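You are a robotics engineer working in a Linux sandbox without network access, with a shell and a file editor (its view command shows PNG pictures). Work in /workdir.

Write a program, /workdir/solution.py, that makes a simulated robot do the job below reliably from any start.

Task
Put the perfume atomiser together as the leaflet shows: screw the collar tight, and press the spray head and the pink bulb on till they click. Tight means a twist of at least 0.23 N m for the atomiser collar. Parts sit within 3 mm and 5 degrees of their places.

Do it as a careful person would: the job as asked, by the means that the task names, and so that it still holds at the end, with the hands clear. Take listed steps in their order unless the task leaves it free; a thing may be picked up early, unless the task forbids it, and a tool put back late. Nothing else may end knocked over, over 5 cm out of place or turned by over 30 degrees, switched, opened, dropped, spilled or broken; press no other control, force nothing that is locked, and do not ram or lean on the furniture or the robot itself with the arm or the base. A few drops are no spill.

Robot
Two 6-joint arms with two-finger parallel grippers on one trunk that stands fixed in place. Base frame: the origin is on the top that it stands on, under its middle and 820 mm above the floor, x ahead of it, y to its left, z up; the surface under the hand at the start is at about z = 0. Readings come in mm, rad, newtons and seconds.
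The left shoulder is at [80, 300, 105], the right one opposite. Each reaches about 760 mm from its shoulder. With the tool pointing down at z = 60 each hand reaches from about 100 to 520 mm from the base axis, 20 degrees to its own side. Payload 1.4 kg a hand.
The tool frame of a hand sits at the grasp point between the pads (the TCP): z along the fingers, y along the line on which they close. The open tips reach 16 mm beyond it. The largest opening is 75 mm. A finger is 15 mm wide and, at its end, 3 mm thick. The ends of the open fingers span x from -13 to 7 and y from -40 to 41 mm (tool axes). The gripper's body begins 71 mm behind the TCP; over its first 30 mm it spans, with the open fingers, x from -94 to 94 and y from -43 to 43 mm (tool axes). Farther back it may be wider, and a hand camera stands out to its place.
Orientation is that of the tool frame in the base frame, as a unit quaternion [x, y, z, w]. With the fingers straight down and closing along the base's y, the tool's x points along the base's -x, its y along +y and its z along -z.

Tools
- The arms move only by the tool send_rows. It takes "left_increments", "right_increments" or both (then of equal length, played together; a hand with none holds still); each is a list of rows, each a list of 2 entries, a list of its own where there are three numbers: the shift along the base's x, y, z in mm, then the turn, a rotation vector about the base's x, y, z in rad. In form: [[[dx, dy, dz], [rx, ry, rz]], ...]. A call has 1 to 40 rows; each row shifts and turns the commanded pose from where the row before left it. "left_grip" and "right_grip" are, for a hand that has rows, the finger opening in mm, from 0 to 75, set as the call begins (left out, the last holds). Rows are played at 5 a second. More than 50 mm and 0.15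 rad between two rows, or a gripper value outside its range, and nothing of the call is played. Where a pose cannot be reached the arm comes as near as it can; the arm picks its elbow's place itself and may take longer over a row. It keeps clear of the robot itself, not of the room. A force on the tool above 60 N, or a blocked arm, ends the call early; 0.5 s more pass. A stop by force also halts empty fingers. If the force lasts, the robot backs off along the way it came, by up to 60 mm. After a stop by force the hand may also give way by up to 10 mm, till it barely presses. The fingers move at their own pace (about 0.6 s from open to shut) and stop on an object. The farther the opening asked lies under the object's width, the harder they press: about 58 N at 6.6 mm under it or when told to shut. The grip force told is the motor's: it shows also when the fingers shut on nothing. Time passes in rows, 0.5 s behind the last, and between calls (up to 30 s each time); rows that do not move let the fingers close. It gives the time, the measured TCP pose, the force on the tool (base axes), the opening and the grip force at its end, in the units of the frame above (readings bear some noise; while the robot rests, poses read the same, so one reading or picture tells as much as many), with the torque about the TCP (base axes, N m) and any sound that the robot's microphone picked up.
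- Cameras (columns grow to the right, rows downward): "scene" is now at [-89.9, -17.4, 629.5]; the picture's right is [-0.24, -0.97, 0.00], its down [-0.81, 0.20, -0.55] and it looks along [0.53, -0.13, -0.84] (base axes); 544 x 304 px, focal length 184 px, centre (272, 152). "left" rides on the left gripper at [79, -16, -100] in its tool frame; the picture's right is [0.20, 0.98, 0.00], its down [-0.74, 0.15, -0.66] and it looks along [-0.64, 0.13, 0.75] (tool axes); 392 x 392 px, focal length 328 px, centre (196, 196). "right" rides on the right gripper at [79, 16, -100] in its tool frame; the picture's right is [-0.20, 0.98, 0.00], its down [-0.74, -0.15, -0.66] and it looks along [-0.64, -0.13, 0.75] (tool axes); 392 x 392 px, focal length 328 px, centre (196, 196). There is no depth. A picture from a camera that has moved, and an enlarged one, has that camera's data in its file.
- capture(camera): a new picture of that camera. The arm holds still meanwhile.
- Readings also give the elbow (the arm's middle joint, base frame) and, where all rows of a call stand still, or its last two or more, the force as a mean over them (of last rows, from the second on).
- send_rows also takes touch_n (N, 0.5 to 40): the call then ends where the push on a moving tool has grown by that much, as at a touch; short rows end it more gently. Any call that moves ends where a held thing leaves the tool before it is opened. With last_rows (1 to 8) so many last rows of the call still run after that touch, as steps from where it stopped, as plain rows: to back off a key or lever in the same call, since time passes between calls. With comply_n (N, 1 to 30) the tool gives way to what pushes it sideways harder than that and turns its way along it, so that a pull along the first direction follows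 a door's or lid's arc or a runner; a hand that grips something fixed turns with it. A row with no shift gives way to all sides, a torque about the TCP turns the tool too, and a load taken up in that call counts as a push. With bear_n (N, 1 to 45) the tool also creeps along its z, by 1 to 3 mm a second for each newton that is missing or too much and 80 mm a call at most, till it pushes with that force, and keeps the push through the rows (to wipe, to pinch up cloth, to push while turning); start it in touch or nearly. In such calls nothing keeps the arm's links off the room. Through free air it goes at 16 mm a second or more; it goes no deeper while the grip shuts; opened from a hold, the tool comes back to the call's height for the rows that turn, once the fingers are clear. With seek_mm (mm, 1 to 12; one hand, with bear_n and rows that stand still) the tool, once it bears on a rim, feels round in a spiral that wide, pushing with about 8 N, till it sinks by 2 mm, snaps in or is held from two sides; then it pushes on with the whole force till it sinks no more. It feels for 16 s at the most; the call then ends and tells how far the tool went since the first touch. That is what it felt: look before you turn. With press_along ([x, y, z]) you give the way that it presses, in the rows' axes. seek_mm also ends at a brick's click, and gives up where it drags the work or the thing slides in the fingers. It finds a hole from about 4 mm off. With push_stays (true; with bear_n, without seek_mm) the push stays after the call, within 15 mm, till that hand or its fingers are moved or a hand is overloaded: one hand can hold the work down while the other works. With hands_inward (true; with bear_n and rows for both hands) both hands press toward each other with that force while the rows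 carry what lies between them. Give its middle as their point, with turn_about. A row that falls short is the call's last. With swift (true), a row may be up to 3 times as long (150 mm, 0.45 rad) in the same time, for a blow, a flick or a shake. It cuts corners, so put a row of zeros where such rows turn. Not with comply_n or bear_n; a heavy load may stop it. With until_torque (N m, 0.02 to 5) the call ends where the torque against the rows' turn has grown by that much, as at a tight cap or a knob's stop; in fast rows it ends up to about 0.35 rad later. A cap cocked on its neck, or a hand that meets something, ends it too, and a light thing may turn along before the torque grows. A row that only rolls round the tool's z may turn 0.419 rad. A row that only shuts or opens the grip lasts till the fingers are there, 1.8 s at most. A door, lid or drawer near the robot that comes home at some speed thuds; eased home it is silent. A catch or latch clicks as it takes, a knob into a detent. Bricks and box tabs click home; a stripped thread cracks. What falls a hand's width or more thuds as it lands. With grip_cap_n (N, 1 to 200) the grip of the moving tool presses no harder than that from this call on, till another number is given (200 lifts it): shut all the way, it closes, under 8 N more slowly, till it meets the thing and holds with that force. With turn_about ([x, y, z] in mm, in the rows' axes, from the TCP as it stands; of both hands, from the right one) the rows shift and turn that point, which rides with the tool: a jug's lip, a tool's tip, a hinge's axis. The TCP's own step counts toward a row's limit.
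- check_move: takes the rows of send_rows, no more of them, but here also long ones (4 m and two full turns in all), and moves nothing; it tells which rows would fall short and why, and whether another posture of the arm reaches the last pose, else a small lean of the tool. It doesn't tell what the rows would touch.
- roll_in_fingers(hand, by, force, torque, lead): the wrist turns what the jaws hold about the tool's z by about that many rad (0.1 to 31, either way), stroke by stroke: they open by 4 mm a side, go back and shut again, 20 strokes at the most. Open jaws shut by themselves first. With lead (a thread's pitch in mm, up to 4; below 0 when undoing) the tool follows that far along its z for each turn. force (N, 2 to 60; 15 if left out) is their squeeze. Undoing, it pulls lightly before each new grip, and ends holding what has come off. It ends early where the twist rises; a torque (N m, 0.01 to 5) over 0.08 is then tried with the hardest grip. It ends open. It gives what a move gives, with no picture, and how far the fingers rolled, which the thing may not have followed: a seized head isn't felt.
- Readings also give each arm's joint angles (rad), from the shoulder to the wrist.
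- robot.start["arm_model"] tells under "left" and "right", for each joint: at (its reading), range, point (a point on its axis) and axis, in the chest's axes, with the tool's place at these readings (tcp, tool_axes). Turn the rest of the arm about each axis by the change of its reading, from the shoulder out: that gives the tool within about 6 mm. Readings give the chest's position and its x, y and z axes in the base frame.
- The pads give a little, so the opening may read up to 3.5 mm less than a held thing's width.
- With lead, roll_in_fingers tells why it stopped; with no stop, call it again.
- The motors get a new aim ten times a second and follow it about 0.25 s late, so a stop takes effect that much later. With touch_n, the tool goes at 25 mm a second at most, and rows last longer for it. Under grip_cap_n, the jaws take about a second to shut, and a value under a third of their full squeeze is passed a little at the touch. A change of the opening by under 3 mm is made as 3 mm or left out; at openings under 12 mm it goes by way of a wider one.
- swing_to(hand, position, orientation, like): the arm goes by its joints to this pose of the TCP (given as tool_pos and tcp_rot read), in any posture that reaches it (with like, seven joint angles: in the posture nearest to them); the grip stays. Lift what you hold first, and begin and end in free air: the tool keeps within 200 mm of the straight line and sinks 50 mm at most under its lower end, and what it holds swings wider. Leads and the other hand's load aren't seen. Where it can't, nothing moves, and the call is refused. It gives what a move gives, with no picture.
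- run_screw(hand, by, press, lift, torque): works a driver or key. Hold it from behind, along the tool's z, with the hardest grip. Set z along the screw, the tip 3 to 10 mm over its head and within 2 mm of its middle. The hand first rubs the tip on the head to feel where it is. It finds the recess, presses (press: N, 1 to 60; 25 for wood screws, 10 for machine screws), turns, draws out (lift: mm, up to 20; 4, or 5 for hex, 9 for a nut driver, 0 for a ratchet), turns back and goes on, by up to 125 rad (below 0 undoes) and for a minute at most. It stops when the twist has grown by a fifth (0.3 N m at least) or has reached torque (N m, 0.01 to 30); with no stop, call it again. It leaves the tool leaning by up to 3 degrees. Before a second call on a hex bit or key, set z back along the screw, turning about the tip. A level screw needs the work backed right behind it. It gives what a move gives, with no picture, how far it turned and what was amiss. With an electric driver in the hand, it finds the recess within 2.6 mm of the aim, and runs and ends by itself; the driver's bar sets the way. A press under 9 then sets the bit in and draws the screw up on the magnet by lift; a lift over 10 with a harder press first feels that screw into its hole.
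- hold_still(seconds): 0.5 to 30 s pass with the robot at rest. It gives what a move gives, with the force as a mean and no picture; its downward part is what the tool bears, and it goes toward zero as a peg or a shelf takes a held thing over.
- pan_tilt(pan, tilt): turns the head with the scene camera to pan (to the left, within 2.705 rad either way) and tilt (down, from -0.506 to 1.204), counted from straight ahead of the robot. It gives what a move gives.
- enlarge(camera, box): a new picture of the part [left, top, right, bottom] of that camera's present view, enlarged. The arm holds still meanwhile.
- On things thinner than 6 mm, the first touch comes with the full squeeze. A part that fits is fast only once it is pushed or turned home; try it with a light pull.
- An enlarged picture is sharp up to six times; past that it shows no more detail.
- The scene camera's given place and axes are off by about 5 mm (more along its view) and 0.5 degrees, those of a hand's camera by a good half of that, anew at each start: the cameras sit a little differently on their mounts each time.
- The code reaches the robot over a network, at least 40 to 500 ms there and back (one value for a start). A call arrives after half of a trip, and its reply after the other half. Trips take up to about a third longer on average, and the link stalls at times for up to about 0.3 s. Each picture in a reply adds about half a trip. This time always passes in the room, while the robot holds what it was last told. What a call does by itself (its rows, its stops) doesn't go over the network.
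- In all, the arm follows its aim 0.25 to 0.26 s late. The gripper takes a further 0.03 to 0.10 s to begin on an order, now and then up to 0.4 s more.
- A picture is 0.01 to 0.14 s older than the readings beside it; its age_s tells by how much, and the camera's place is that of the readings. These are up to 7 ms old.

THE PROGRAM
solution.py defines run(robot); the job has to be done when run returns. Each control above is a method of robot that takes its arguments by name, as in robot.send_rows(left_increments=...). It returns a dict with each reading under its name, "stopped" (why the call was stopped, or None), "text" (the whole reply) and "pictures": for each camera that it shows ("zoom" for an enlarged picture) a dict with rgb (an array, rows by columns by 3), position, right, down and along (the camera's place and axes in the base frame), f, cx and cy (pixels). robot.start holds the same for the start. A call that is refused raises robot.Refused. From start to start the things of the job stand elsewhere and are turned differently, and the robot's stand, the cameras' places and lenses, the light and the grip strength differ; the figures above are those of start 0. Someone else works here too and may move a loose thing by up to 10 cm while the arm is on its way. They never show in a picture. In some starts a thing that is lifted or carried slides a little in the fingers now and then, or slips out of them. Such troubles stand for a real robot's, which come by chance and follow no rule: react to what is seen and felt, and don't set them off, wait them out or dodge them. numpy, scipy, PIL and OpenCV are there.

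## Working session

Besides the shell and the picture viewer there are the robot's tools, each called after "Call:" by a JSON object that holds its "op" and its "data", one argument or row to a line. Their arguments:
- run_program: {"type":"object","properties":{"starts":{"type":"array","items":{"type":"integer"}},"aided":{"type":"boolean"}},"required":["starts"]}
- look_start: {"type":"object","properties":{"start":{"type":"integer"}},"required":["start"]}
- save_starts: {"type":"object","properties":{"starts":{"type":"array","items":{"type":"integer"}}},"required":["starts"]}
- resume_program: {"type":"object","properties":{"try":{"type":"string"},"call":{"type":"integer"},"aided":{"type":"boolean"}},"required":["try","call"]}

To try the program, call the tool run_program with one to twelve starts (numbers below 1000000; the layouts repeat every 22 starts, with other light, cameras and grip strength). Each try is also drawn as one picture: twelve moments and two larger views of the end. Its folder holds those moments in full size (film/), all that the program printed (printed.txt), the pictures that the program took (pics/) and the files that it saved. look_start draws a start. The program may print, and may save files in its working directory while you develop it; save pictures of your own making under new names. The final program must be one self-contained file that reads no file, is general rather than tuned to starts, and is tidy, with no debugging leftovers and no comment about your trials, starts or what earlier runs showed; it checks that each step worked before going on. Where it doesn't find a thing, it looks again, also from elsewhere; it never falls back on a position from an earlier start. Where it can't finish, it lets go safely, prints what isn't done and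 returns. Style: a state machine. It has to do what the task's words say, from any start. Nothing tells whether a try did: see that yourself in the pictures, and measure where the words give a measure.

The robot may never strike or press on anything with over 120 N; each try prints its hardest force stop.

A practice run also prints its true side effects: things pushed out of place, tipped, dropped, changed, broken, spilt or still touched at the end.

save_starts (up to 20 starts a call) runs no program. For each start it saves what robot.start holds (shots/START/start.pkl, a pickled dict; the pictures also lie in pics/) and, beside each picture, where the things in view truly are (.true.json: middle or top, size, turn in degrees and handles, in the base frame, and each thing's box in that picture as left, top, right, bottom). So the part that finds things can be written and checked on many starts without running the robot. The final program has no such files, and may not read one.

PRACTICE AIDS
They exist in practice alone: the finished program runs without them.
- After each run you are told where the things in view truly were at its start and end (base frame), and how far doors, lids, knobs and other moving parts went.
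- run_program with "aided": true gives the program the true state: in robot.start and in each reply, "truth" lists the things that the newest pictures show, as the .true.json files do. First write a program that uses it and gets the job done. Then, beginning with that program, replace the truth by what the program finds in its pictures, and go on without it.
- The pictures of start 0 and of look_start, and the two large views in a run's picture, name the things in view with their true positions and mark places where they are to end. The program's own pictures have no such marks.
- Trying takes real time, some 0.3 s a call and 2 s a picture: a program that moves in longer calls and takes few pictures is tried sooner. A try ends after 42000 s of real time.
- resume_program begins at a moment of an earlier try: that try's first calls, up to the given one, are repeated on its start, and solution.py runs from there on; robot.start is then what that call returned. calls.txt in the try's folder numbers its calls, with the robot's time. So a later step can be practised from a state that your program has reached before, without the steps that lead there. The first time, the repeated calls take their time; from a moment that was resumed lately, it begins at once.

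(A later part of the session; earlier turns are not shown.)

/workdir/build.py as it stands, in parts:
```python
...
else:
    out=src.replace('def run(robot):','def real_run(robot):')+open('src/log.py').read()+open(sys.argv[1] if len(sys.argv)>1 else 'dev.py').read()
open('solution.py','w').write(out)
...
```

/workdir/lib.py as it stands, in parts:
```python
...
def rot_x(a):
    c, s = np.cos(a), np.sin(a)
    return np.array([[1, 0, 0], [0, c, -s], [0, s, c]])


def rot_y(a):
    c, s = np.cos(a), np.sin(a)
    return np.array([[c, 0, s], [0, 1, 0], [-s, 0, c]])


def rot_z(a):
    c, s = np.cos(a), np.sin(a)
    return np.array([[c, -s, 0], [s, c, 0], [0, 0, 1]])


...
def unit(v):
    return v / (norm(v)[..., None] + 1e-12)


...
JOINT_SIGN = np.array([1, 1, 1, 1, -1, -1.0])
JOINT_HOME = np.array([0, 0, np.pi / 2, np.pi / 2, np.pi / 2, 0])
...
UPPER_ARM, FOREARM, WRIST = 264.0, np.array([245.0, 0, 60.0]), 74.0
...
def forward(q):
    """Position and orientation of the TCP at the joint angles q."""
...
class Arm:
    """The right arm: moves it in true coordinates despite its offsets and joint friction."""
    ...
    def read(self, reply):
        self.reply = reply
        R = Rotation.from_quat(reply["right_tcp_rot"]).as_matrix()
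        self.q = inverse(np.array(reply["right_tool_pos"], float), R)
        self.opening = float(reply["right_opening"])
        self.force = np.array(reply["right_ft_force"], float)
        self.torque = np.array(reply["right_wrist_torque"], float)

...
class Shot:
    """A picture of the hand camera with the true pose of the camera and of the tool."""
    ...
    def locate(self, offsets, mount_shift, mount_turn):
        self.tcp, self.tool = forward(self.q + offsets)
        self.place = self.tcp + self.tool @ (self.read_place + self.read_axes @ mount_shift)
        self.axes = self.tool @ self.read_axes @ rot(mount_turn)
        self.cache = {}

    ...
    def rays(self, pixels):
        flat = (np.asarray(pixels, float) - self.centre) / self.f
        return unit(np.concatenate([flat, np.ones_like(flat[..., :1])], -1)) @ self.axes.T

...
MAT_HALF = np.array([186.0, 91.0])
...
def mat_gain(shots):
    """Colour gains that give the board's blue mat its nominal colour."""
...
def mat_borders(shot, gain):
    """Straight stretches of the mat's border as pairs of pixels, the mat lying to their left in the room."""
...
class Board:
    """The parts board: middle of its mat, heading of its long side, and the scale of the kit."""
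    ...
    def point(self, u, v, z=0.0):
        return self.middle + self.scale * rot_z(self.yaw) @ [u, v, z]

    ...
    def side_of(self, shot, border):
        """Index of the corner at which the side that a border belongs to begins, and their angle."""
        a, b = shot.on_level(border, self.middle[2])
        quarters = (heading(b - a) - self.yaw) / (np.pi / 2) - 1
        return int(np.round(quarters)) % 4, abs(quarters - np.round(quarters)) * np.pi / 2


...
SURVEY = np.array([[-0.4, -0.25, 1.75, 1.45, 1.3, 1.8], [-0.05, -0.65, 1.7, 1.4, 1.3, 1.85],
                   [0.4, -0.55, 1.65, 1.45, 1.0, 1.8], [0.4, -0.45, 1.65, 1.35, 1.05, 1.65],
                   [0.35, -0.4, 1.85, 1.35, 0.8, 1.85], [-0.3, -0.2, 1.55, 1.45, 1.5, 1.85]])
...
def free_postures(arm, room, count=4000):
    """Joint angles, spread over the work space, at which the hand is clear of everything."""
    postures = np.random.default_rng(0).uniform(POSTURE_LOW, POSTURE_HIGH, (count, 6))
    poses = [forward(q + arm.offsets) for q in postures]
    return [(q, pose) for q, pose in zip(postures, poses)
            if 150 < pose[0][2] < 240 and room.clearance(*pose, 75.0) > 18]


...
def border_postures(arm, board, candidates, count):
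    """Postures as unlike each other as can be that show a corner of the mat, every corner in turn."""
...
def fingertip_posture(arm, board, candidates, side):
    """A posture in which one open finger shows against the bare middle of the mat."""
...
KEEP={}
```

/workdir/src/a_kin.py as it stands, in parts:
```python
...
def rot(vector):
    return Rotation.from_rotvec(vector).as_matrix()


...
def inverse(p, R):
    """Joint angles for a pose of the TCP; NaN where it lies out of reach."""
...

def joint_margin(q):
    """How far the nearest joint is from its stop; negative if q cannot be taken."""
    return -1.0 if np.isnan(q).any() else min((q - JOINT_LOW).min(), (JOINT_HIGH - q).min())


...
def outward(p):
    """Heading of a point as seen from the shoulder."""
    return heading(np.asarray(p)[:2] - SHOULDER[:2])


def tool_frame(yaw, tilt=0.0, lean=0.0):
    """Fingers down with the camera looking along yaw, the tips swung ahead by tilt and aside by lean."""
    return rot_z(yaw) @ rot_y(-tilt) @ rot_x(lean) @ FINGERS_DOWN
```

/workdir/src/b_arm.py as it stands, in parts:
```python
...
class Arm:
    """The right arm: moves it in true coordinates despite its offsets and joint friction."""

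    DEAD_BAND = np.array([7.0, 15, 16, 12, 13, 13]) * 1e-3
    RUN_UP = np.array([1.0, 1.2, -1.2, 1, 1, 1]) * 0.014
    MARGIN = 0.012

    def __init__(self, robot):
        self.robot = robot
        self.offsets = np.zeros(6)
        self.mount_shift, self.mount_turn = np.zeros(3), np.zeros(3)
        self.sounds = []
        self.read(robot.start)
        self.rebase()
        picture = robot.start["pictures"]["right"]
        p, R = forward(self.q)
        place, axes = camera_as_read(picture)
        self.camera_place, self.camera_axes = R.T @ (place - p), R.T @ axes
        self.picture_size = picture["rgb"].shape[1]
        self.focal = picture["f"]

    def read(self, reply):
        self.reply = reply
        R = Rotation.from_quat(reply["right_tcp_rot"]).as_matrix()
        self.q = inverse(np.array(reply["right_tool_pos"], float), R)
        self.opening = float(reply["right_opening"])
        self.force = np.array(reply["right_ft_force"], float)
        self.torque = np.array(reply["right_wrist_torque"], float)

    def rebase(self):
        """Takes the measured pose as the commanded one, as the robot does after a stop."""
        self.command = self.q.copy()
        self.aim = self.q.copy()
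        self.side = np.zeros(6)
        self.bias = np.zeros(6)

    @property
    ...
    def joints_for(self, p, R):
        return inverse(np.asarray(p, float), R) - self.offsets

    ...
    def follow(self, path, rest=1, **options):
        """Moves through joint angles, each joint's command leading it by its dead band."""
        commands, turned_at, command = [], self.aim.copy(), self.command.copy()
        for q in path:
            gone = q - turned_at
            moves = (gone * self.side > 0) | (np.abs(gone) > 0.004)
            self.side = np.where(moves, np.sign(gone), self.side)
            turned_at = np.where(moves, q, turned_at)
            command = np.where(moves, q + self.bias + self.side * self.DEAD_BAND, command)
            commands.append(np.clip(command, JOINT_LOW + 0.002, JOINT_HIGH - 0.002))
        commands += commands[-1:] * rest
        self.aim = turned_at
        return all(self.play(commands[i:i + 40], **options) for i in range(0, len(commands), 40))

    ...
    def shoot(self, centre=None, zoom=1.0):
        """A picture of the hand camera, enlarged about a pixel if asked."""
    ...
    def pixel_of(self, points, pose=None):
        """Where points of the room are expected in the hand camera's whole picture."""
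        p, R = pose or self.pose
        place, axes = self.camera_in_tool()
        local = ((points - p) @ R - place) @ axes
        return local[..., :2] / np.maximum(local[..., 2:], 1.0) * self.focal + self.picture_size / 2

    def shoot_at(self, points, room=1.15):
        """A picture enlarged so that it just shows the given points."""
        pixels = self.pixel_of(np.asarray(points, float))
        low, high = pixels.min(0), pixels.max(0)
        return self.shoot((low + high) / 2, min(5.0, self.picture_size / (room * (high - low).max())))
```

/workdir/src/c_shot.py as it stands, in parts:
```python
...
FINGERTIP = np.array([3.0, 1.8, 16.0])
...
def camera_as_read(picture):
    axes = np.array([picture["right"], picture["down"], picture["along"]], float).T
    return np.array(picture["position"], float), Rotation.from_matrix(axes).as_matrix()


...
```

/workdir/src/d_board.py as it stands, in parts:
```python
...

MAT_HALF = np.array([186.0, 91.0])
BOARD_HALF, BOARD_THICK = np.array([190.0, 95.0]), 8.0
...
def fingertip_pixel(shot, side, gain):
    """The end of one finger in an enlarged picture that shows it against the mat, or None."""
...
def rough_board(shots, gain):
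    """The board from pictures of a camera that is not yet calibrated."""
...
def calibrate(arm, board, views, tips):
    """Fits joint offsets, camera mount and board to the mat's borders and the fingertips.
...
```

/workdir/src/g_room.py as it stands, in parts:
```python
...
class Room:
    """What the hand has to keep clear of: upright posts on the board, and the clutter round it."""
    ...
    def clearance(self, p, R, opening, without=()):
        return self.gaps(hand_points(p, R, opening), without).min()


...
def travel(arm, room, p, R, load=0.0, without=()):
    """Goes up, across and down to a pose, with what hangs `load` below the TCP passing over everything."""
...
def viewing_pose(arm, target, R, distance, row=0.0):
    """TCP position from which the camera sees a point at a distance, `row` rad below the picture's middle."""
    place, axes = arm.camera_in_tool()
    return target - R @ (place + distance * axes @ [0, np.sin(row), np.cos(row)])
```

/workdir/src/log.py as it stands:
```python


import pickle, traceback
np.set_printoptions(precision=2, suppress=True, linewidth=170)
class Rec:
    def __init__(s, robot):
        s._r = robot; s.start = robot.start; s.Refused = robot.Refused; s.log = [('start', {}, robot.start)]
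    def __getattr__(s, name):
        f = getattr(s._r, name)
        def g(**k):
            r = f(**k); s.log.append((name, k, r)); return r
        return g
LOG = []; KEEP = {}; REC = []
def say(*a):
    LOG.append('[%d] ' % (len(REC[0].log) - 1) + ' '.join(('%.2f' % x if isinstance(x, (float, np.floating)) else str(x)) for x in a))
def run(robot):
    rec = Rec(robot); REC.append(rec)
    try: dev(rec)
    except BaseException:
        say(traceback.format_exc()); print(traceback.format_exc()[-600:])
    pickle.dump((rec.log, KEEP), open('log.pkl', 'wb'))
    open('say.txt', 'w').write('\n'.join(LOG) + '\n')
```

View /workdir/v/a.png

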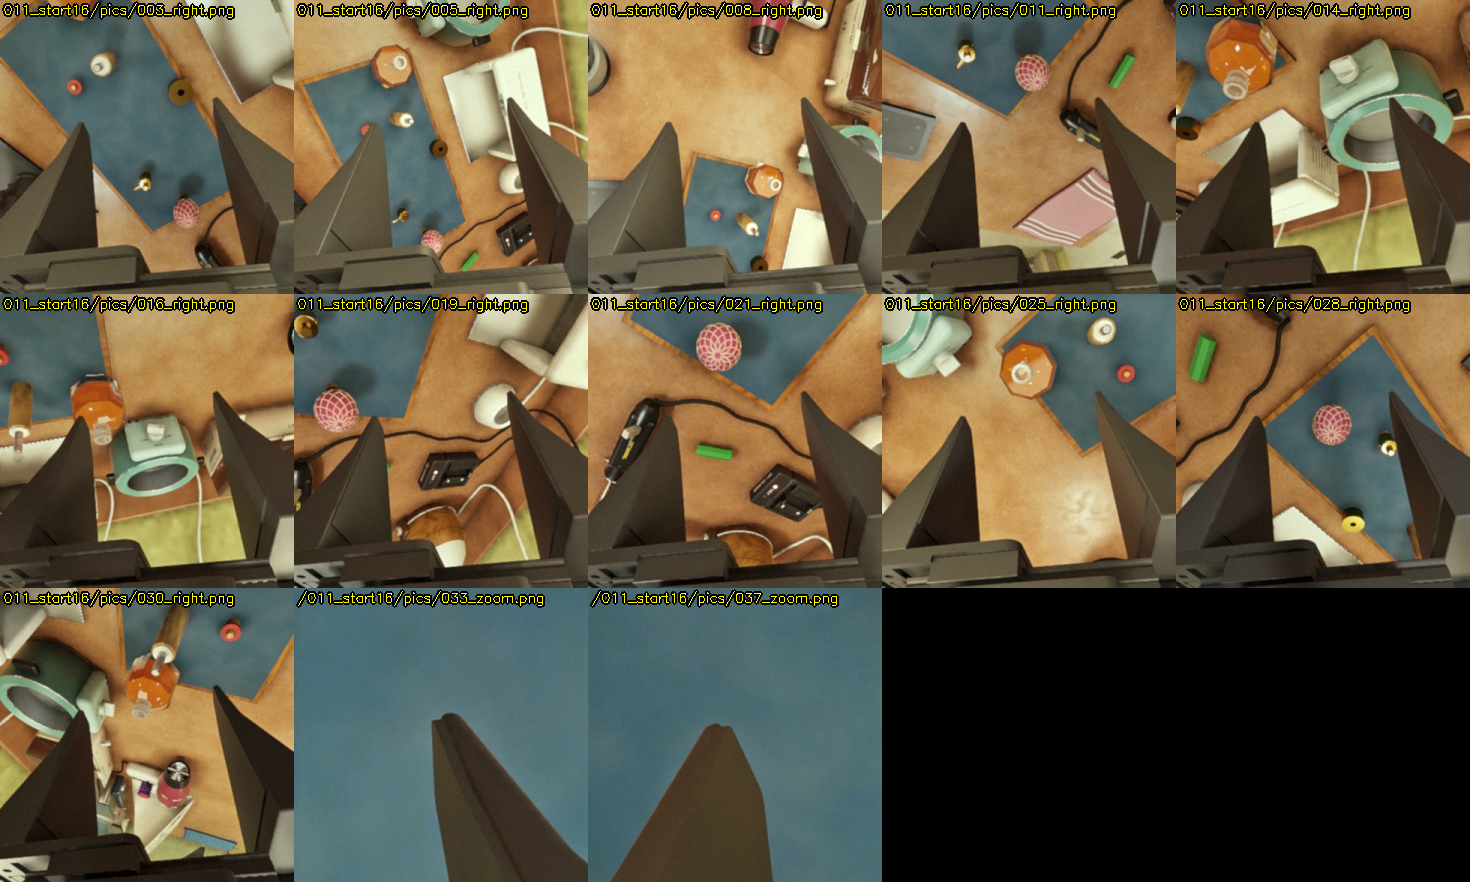

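```bash
cd /workdir && cat > off.py <<'E'
import pickle,numpy as np,lib
from lib import *
np.set_printoptions(precision=2, suppress=True, linewidth=170)
class Fake:
    def __init__(s,start): s.start=start
def load(run):
    L=pickle.load(open(f'runs/{run}/log.pkl','rb'))
    keep={}
    if isinstance(L,tuple): L,keep=L
    start=L[0][2] if L[0][0]=='start' else None
    if start is None: start=pickle.load(open('shots/%s/start.pkl'%run.split('start')[1],'rb'))
    arm=Arm(Fake(start)); shots=[]; truth={}
    for t in start.get('truth',[]) or []: truth[t['name']]=t
    for i,e in enumerate(L):
        r=e[2]
        if 'right_tool_pos' in r: arm.read(r)
        if e[0] in('capture','enlarge') and e[1].get('camera')=='right':
            s=Shot(arm,r['pictures']['right' if e[0]=='capture' else 'zoom']); s.call=i; s.kind=e[0]; s.truth={t['name']:t for t in r.get('truth',[]) or []}; shots.append(s)
        for t in r.get('truth',[]) or []: truth[t['name']]=t
    return arm,shots,truth,L,keep
E
cat > study3.py <<'E'
from off import *
import sys
def fit(run,model):
    arm,shots,truth,L,keep=load(run)
    shots=[s for s in shots if s.kind=='capture']
    gain=mat_gain(shots)
    tb=truth['atomiser parts board']; sc=(tb['size'][0]/380)
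    board=Board([tb['centre'][0],tb['centre'][1],tb['foot_top_z'][0]+8*sc],np.radians(tb['yaw']),sc)
    lines=[(s,b,board.side_of(s,b)) for s in shots for b in mat_borders(s,gain)]
    lines=[(s,b,k) for s,b,(k,a) in lines if a<.25]
    spread=np.r_[0.003,[0.02]*2,[0.06]*3,[2.5]*3,[0.005]*3,100,100,15,0.3,0.002,1,1,1,3,3]
    prior=np.r_[np.zeros(12),board.middle,board.yaw,sc,0,0,0,0,0]
    def mis(x):
        v=prior+x*spread
        for s in shots:
            s.locate(v[:6],v[6:9],v[9:12])
            lam=v[17] if model=='free' else {'A':0,'B':1}[model]
            p0=forward(s.q+np.r_[v[:3],0,0,0])[0]
            s.place=s.place+lam*(p0-s.tcp)
        H=MAT_HALF+v[20:22]
        B=Board(v[12:15],v[15],v[16]); C=np.array([B.point(*(H*k)) for k in((1,-1),(1,1),(-1,1),(-1,-1))])
        e=[]
        for s,b,k in lines:
            pl=unit(np.cross(C[k]-s.place,C[(k+1)%4]-s.place)); e.extend(s.rays(b)@pl*arm.focal)
        return np.array(e)
    x=np.zeros(len(prior))
    for knee in(8,2,.8):
        def cost(x):
            e=mis(x); return np.r_[np.sign(e)*knee*np.sqrt(np.log1p((e/knee)**2))/.7,x]
        r=least_squares(cost,x,max_nfev=20); x=r.x
    v=prior+x*spread;e=np.abs(mis(x))
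    print(run,model,'cost %.1f n %d med %.2f p75 %.2f'%(r.cost,len(e),np.median(e),np.percentile(e,75)),'off',v[:6]*1e3,'mount',v[6:9],'dboard',v[12:15]-board.middle,'dyaw %.1f lam %.2f'%(np.degrees(v[15]-board.yaw),v[17]),'H',MAT_HALF+v[20:22],'s %.3f'%sc)
for run in sys.argv[1:]:
    for m in('A','B','free'): fit(run,m)
E
python3 study3.py 011_start1 011_start16 011_start4 008_start1 008_start2 008_start14
```

```text
011_start1 A cost 10.4 n 46 med 0.32 p75 0.47 off [ -0.    12.58  -7.79 -82.06 -51.39 -51.41] mount [-0.65  0.26 -1.98] dboard [19.77  7.87 -3.22] dyaw 0.6 lam -0.00 H [185.65  89.03] s 1.000
011_start1 B cost 31.4 n 46 med 0.38 p75 0.99 off [ -0.    15.2  -47.39 -73.14 -74.95 -43.11] mount [-0.95  0.5   1.23] dboard [15.52  6.    7.98] dyaw 0.8 lam -0.00 H [183.67  86.36] s 1.000
011_start1 free cost 10.4 n 46 med 0.34 p75 0.49 off [ -0.    12.1   -7.41 -81.75 -50.95 -51.61] mount [-0.65  0.21 -2.04] dboard [19.95  7.9  -3.34] dyaw 0.7 lam -0.02 H [185.75  89.08] s 1.000
011_start16 A cost 14.8 n 56 med 0.27 p75 0.47 off [  0.    -3.15   1.17  73.35 -10.84 -34.33] mount [-0.39  2.55 -6.12] dboard [-16.59  -0.03   4.12] dyaw -0.2 lam 0.00 H [184.71  88.37] s 1.000
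011_start16 B cost 35.6 n 56 med 0.42 p75 1.03 off [  0.   -20.86  67.14  50.4  -11.24 -28.15] mount [-0.59  4.9  -6.06] dboard [-18.38  -0.35  -5.17] dyaw -0.7 lam -0.00 H [183.72  87.64] s 1.000
011_start16 free cost 14.7 n 56 med 0.27 p75 0.46 off [  0.    -2.23   0.09  72.85 -10.73 -34.13] mount [-0.28  2.51 -6.  ] dboard [-16.68   0.     4.27] dyaw -0.2 lam -0.04 H [184.61  88.29] s 1.000
011_start4 A cost 14.4 n 50 med 0.31 p75 0.52 off [ -0.     4.84  11.65 -41.21 -26.67  10.91] mount [-3.52  2.05 -4.03] dboard [ 4.63  4.76 -1.71] dyaw 0.5 lam 0.00 H [184.46  88.04] s 1.071
011_start4 B cost 20.8 n 50 med 0.36 p75 0.68 off [ -0.    18.43  -0.39 -46.97 -25.89  20.93] mount [-2.97  1.19 -2.49] dboard [ 0.68  0.38 -2.94] dyaw 0.0 lam -0.00 H [182.05  86.74] s 1.071
011_start4 free cost 14.4 n 50 med 0.32 p75 0.51 off [ -0.     5.7   11.4  -41.9  -26.67  11.28] mount [-3.5   2.08 -4.04] dboard [ 4.52  4.53 -1.82] dyaw 0.5 lam 0.05 H [184.38  87.99] s 1.071
008_start1 A cost 27.9 n 116 med 0.28 p75 0.57 off [ -0.    -3.91   1.8  -76.94 -48.74 -41.88] mount [ 0.38  0.58 -0.47] dboard [16.08  6.12  2.31] dyaw 0.2 lam 0.00 H [183.02  87.89] s 1.000
008_start1 B cost 109.2 n 116 med 0.80 p75 2.30 off [  0.    21.28 -54.94 -63.33 -52.99 -21.99] mount [3.49 0.09 2.29] dboard [17.96  4.07 11.82] dyaw -1.2 lam 0.00 H [179.81  86.56] s 1.000
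008_start1 free cost 27.9 n 116 med 0.28 p75 0.57 off [ -0.    -3.88   1.79 -76.96 -48.75 -41.88] mount [ 0.38  0.58 -0.47] dboard [16.08  6.12  2.31] dyaw 0.2 lam 0.00 H [183.02  87.88] s 1.000
008_start2 A cost 30.9 n 124 med 0.34 p75 0.56 off [  0.    -3.82   5.54 -10.19  30.25  52.1 ] mount [ 2.98 -0.64 -4.5 ] dboard [ 0.64 -0.94 -0.66] dyaw -0.7 lam 0.00 H [184.69  88.36] s 1.037
008_start2 B cost 62.0 n 124 med 0.60 p75 1.21 off [ 0.   -1.18 -6.54 -4.54 43.42 59.01] mount [ 4.65 -1.86 -1.49] dboard [ 2.56  1.47 -2.24] dyaw -1.0 lam 0.00 H [186.02  88.83] s 1.037
008_start2 free cost 29.8 n 124 med 0.34 p75 0.59 off [  0.    -2.73   6.6  -12.21  32.11  53.24] mount [ 3.21 -0.84 -4.34] dboard [ 0.53 -0.91 -1.32] dyaw -0.8 lam 0.16 H [184.68  88.36] s 1.037
008_start14 A cost 32.3 n 112 med 0.36 p75 0.70 off [-0.   -5.99 14.71 16.22  1.7  19.18] mount [-2.19  3.76 -6.1 ] dboard [-9.82 -0.48  4.89] dyaw 0.1 lam -0.00 H [182.13  87.4 ] s 0.937
008_start14 B cost 38.8 n 112 med 0.42 p75 0.70 off [ -0.   -10.89  31.87   3.23   2.9   19.71] mount [-1.44  3.79 -6.7 ] dboard [-9.96 -0.67  2.18] dyaw 0.2 lam -0.00 H [182.12  87.48] s 0.937
008_start14 free cost 28.7 n 112 med 0.32 p75 0.58 off [-0.    4.55  5.76 15.3   0.65 18.49] mount [-2.72  4.09 -5.7 ] dboard [-10.35  -0.48   4.67] dyaw 0.2 lam -0.89 H [181.93  87.22] s 0.937
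```

```bash
cd /workdir && cat > study4.py <<'E'
from off import *
import sys
from scipy.sparse import lil_matrix
runs=sys.argv[1:]
D=[]
def gravity(q):
    # horizontal levers of hand and forearm about j2,j3,j4, and of the hand about j5
    a=JOINT_SIGN*(q-JOINT_HOME);pitch=a[1]+a[2]+a[3]
    e=rot_y(a[1])[:,2]*264; w=rot_y(a[1]+a[2])@FOREARM
    hand=rot_y(pitch)@rot_x(a[4])@rot_z(a[5]); h=-rot_y(pitch)[:,2]*74; c=hand@np.array([-10,0,-60.])
    t4=1.0*(h+c)[0]+.4*h[0]; t3=t4+1.4*w[0]+1.0*.6*w[0]; t2=t3+(2.4+.5)*e[0]
    t5=-np.cross(c,[0,0,-1.])@rot_y(pitch)[:,0]
    return np.array([0,t2,t3,t4,t5,0])*9.81e-3
for run in runs:
    arm,shots,truth,L,keep=load(run)
    shots=[s for s in shots if s.kind=='capture']
    gain=mat_gain(shots)
    tb=truth['atomiser parts board']; sc=(tb['size'][0]/380)
    board=Board([tb['centre'][0],tb['centre'][1],tb['foot_top_z'][0]+8*sc],np.radians(tb['yaw']),sc)
    lines=[(s,b,board.side_of(s,b)) for s in shots for b in mat_borders(s,gain)]
    lines=[(s,b,k) for s,b,(k,a) in lines if a<.25]
    prev=arm.q
    for s in shots: s.g=gravity(s.q); s.dir=np.sign(s.q-prev); prev=s.q
    D.append((arm,shots,board,lines))
spread=np.r_[0.003,[0.02]*2,[0.06]*3,[2.5]*3,[0.005]*3,100,100,15,0.3,0.001,1e-5]
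GN=['H0','H1','f','k1','c2','c3','c4','c5','b1','b2','b3','b4','b5','b6','edge']
GS=np.array([5,5,.03,.1,.003,.003,.01,.01]+[.005]*6+[1])
def mis(d,x,g,sp):
    arm,shots,board,lines=d
    v=np.r_[np.zeros(12),board.middle,board.yaw,board.scale,0]+x*sp
    for s in shots: s.locate(v[:6]+np.r_[0,g[4:8],0]*s.g+g[8:14]*s.dir,v[6:9],v[9:12])
    H=np.array([182,87.])+g[:2]
    B=Board(v[12:15],v[15],v[16]); C=np.array([B.point(*(H*k)) for k in((1,-1),(1,1),(-1,1),(-1,-1))])
    e=[]
    for s,b,k in lines:
        n=(b-s.centre)/s.f; n=n*(1+g[2]+v[17]+g[3]*(n**2).sum(1,keepdims=True))
        pl=unit(np.cross(C[k]-s.place,C[(k+1)%4]-s.place)); e.extend(s.rays(n*s.f+s.centre)@pl*arm.focal+g[14])
    return np.array(e),v
def solve(free,perf=False):
    sp=spread.copy()
    if perf: sp[17]=.02
    m=np.array([n in free for n in GN]); X=np.zeros((len(D),18)); G=np.zeros(len(GN))
    for it in range(14):
        knee=[8,8,8,3,3,1.5][it] if it<6 else .8
        A=[];B=[]
        for i,d in enumerate(D):
            e,_=mis(d,X[i],G*GS,sp); w=1/np.sqrt(1+(e/knee)**2)/.5
            J=np.zeros((len(e),X.size+len(G)))
            for k in range(18):
                y=X[i].copy();y[k]+=1e-3; J[:,i*18+k]=(mis(d,y,G*GS,sp)[0]-e)/1e-3
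            for k in np.nonzero(m)[0]:
                y=G.copy();y[k]+=1e-3; J[:,X.size+k]=(mis(d,X[i],y*GS,sp)[0]-e)/1e-3
            A.append(J*w[:,None]);B.append(e*w)
        A=np.vstack(A);B=np.concatenate(B);z=np.r_[X.ravel(),G]
        Hs=A.T@A+np.eye(len(z)); z=z-np.linalg.solve(Hs,A.T@B+z); X=z[:X.size].reshape(X.shape);G=z[X.size:]
    E=[mis(d,X[i],G*GS,sp) for i,d in enumerate(D)]; e=np.abs(np.concatenate([a for a,_ in E]))
    sd=np.sqrt(np.diag(np.linalg.inv(Hs)))[X.size:]*GS
    print(free,perf,'cost %.1f med %.3f p75 %.3f'%(.5*(.64*np.log1p((e/.8)**2)/.25).sum()+.5*z@z,np.median(e),np.percentile(e,75)),' '.join('%s=%.4f(%.4f)'%(n,a,b) for n,a,b,k in zip(GN,G*GS,sd,m) if k))
    print('   mountz',np.array([v[8] for _,v in E]),'f',np.array([v[17]*100 for _,v in E]))
solve(['H0','H1'])
solve(['H0','H1','edge'])
solve(['H0','H1','f','k1','edge'])
solve(['H0','H1','f','k1','edge'],True)
solve(['H0','H1','edge','c2','c3','c4','c5'])
solve(GN)
E
time python3 study4.py 011_start1 011_start16 011_start4 008_start1 008_start2 008_start14
```

```text
['H0', 'H1'] False cost 243.6 med 0.353 p75 0.625 H0=1.9089(0.1878) H1=1.1463(0.1025)
   mountz [-1.78 -6.68 -4.56 -0.94 -4.41 -7.33] f [0. 0. 0. 0. 0. 0.]
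['H0', 'H1', 'edge'] False cost 238.1 med 0.335 p75 0.594 H0=2.7875(0.2745) H1=1.9751(0.2130) edge=0.7776(0.1826)
   mountz [-1.88 -6.65 -4.19 -1.18 -4.5  -7.3 ] f [0. 0. 0. 0. 0. 0.]
['H0', 'H1', 'f', 'k1', 'edge'] False cost 232.2 med 0.346 p75 0.595 H0=2.5241(0.2857) H1=1.6009(0.2382) f=0.0081(0.0021) k1=0.0041(0.0034) edge=0.3627(0.2134)
   mountz [ 0.75 -3.9  -2.3   1.25 -2.06 -5.05] f [ 0.  0. -0.  0. -0. -0.]
['H0', 'H1', 'f', 'k1', 'edge'] True cost 231.4 med 0.352 p75 0.603 H0=2.5207(0.2866) H1=1.6052(0.2398) f=0.0078(0.0082) k1=0.0041(0.0035) edge=0.3680(0.2141)
   mountz [ 0.95 -2.52 -2.32  1.63 -2.81 -5.58] f [ 0.11  0.49  0.02  0.18 -0.26 -0.19]
['H0', 'H1', 'edge', 'c2', 'c3', 'c4', 'c5'] False cost 203.9 med 0.305 p75 0.525 H0=1.5675(0.4375) H1=1.1087(0.2819) c2=0.0016(0.0003) c3=0.0037(0.0006) c4=0.0038(0.0011) c5=0.0098(0.0023) edge=0.3401(0.1969)
   mountz [ 0.85 -4.6  -2.61  0.91 -2.02 -4.66] f [-0.  0.  0.  0.  0. -0.]
['H0', 'H1', 'f', 'k1', 'c2', 'c3', 'c4', 'c5', 'b1', 'b2', 'b3', 'b4', 'b5', 'b6', 'edge'] False cost 154.9 med 0.265 p75 0.444 H0=1.2512(0.4471) H1=0.9525(0.2996) f=0.0008(0.0023) k1=-0.0003(0.0034) c2=0.0015(0.0003) c3=0.0033(0.0006) c4=0.0038(0.0012) c5=0.0093(0.0026) b1=-0.0019(0.0002) b2=-0.0006(0.0002) b3=-0.0002(0.0001) b4=-0.0004(0.0001) b5=-0.0013(0.0002) b6=-0.0014(0.0003) edge=0.2332(0.2321)
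   mountz [ 2.18 -3.8  -1.92  1.43 -1.72 -3.78] f [-0.  0.  0.  0. -0. -0.]
real	0m33.774s
user	0m42.221s
sys	0m0.291s
```

```bash
cd /workdir && python3 - <<'E'
s=open('src/a_kin.py').read()
s=s.replace('''def joint_margin(q):''','''def sag(q):
    """How far the links bend under their weight beyond what the motors read."""
    a = JOINT_SIGN * (q - JOINT_HOME)
    upper, fore, hand = np.sin(a[1]), np.cos(a[1] + a[2] - 0.24) - 1, -np.sin(a[1:4].sum())
    return 1e-3 * np.array([0, 11.3 * upper + 7.4 * fore + 2.4 * hand, 16.3 * fore + 5.3 * hand,
                            6.0 * hand, 5.5 * np.sin(a[4]), 0])


def joint_margin(q):''')
open('src/a_kin.py','w').write(s)
s=open('src/b_arm.py').read()
s=s.replace('''    RUN_UP =''','''    BACKLASH = np.array([1.9, 0.6, 0.2, 0.4, 1.3, 1.4]) * 1e-3
    RUN_UP =''')
s=s.replace('''        self.sounds = []
''','''        self.side = np.zeros(6)
        self.sounds = []
''')
s=s.replace('''        p, R = forward(self.q)
        place, axes = camera_as_read(picture)''','''        p, R = forward(self.motors)
        place, axes = camera_as_read(picture)''')
s=s.replace('''        self.q = inverse(np.array(reply["right_tool_pos"], float), R)
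''','''        self.motors = inverse(np.array(reply["right_tool_pos"], float), R)
        self.q = self.motors + sag(self.motors) - self.side * self.BACKLASH
''')
s=s.replace('''        self.command = self.q.copy()
        self.aim = self.q.copy()
        self.side = np.zeros(6)
''','''        self.command = self.motors.copy()
        self.aim = self.q.copy()
''')
s=s.replace('''q + self.bias + self.side * self.DEAD_BAND''','''q - sag(q) + self.bias + self.side * self.DEAD_BAND''')
open('src/b_arm.py','w').write(s)
s=open('src/c_shot.py').read()
s=s.replace('''        p, R = forward(self.q)
        place, axes = camera_as_read(picture)''','''        p, R = forward(arm.motors)
        place, axes = camera_as_read(picture)''')
open('src/c_shot.py','w').write(s)
s=open('src/d_board.py').read()
s=s.replace('MAT_HALF = np.array([186.0, 91.0])','MAT_HALF = np.array([182.8, 87.7])')
open('src/d_board.py','w').write(s)
s=open('src/log.py').read()
s=s.replace('''def run(robot):''','''TAG = ['']
_shoot = Arm.shoot
def _logged(arm, *a, **k):
    s = _shoot(arm, *a, **k); s.call = len(REC[0].log) - 1
    KEEP.setdefault('shots', {})[s.call] = dict(side=arm.side.copy(), tag=TAG[0], cal=(arm.offsets, arm.mount_shift, arm.mount_turn))
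    return s
Arm.shoot = _logged
def truth_now():
    T = {}
    for e in REC[0].log:
        for t in e[2].get('truth', None) or []: T[t['name']] = t
    return T
def run(robot):''')
open('src/log.py','w').write(s)
s=open('off.py').read()
s=s.replace('''            s=Shot(arm,r['pictures']''','''            info=keep.get('shots',{}).get(i)
            if info:
                arm.side=info['side']; arm.read(arm.reply); arm.offsets,arm.mount_shift,arm.mount_turn=info['cal']
            s=Shot(arm,r['pictures']''').replace("s.call=i;","s.call=i; s.tag=info['tag'] if info else ''; s.motors=arm.motors; s.side=arm.side;")
open('off.py','w').write(s)
E
cat >> src/g_room.py <<'E'


def viewpoints(arm, room, target, bearing, load=0.0):
    """Free poses of the TCP from which the camera sees a point, the best for that bearing first."""
    found = []
    for turn in (0, 0.25, -0.25, 0.5, -0.5, 0.9, -0.9):
        for tilt in (0.0, 0.2, 0.4):
            R = rot(-rot_z(outward(target))[:, 1] * tilt) @ tool_frame(bearing + turn)
            for distance in (130, 155, 185, 220, 260):
                for row in (0.0, -0.17, -0.33):
                    p = viewing_pose(arm, target, R, distance, row)
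                    cost = distance + 90 * abs(turn) + 30 * tilt
                    found.append((cost, p, R))
    for _, p, R in sorted(found, key=lambda item: item[0]):
        if joint_margin(arm.joints_for(p, R)) > 0.04 and room.clearance(p, R, arm.opening) > 12:
            yield p, R
E
cat > dev.py <<'E'
def survey(robot):
    arm = Arm(robot); room = Room()
    shots = []; TAG[0] = 'survey'
    for q in SURVEY:
        travel(arm, room, *forward(q))
        shots.append(arm.shoot())
        if len(shots) >= 3:
            try:
                gain = mat_gain(shots); board = rough_board(shots, gain); break
            except Trouble as e:
                say('rough', e)
    cands = free_postures(arm, room)
    for q in border_postures(arm, board, cands, 10):
        try:
            travel(arm, room, *forward(q))
        except Trouble as e:
            say('skip', q, e); continue
        shots.append(arm.shoot())
    views = [(s, mat_borders(s, gain)) for s in shots]
    say('borders', [len(v[1]) for v in views])
    board, misfit = calibrate(arm, board, views, [])
    say('cal1', board.middle, np.degrees(board.yaw), board.scale, misfit, arm.offsets * 1e3, arm.mount_shift, arm.mount_turn * 1e3)
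    KEEP['cal'] = (arm.offsets, arm.mount_shift, arm.mount_turn, board.middle, board.yaw, board.scale, gain)
    return arm, room, board, gain, cands

def dev(robot):
    arm, room, board, gain, cands = survey(robot)
    T = truth_now(); tb = T['atomiser parts board']; s = board.scale
    def to_model(name):
        t = T[name]; d = np.array(t['centre']) - tb['centre']
        p = board.middle + rot_z(board.yaw - np.radians(tb['yaw'])) @ d
        p[2] = board.middle[2] + t['foot_top_z'][0] - tb['foot_top_z'][0] - 8 * s
        return p
    room.board = board
    fl, co = to_model('cut glass flacon'), to_model('atomiser collar')
    z = board.middle[2]
    room.posts = dict(flacon=(fl, 34 * s, z + 56 * s), neck=(fl, 14, z + 82 * s), collar=(co, 18, z + 22), tube=(board.point(-85, 25), 12, z + 92 * s),
        ring=(board.point(-85, -30), 11, z + 20), head=(board.point(80, -30), 24, z + 45), bulb=(board.point(148, -5), 22, z + 70 * s), mat=(board.middle, 400, z))
    KEEP['places'] = dict(flacon=fl, collar=co)
    TAG[0] = 'tip'
    for k in range(2):
      for side in (1, -1):
        for q, pose in fingertip_posture(arm, board, cands, side)[3 * k:3 * k + 3]:
            travel(arm, room, *forward(q + arm.offsets))
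            p, R = arm.pose
            tip = p + R @ ((FINGERTIP + [0, arm.opening / 2, 0]) * [1, side, 1])
            TAG[0] = 'tip%d' % side
            sh = arm.shoot(arm.pixel_of(tip), 5)
            px = fingertip_pixel(sh, side, gain)
            say('tip', side, px)
            if px is not None: break
    def box(p, r, h): return np.array([p + [x, y, zz] for x in (-r, r) for y in (-r, r) for zz in (0, h)])
    for name, p, r, h in [('flacon', fl, 30, 80), ('tube', board.point(-85, 25, 60), 10, 32), ('ring', board.point(-85, -30), 11, 22), ('collar', co, 17, 20),
                          ('head', board.point(80, -33), 17, 44), ('bulb', board.point(148, -5), 19, 68)]:
        for b in (-1.0, 0, 1.0):
            for pose in viewpoints(arm, room, p + [0, 0, h / 2], outward(p) + b):
                try:
                    travel(arm, room, *pose)
                except Trouble as e:
                    say('skip', name, b, e); break
                TAG[0] = name
                arm.shoot_at(box(p, r, h), 1.0)
                if name == 'flacon':
                    TAG[0] = 'neck'; arm.shoot_at(box(p + [0, 0, 55], 14, 26), 1.0)
                break
    say('t', arm.reply['t'])
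E
python3 build.py
```

```text
(no output)
```

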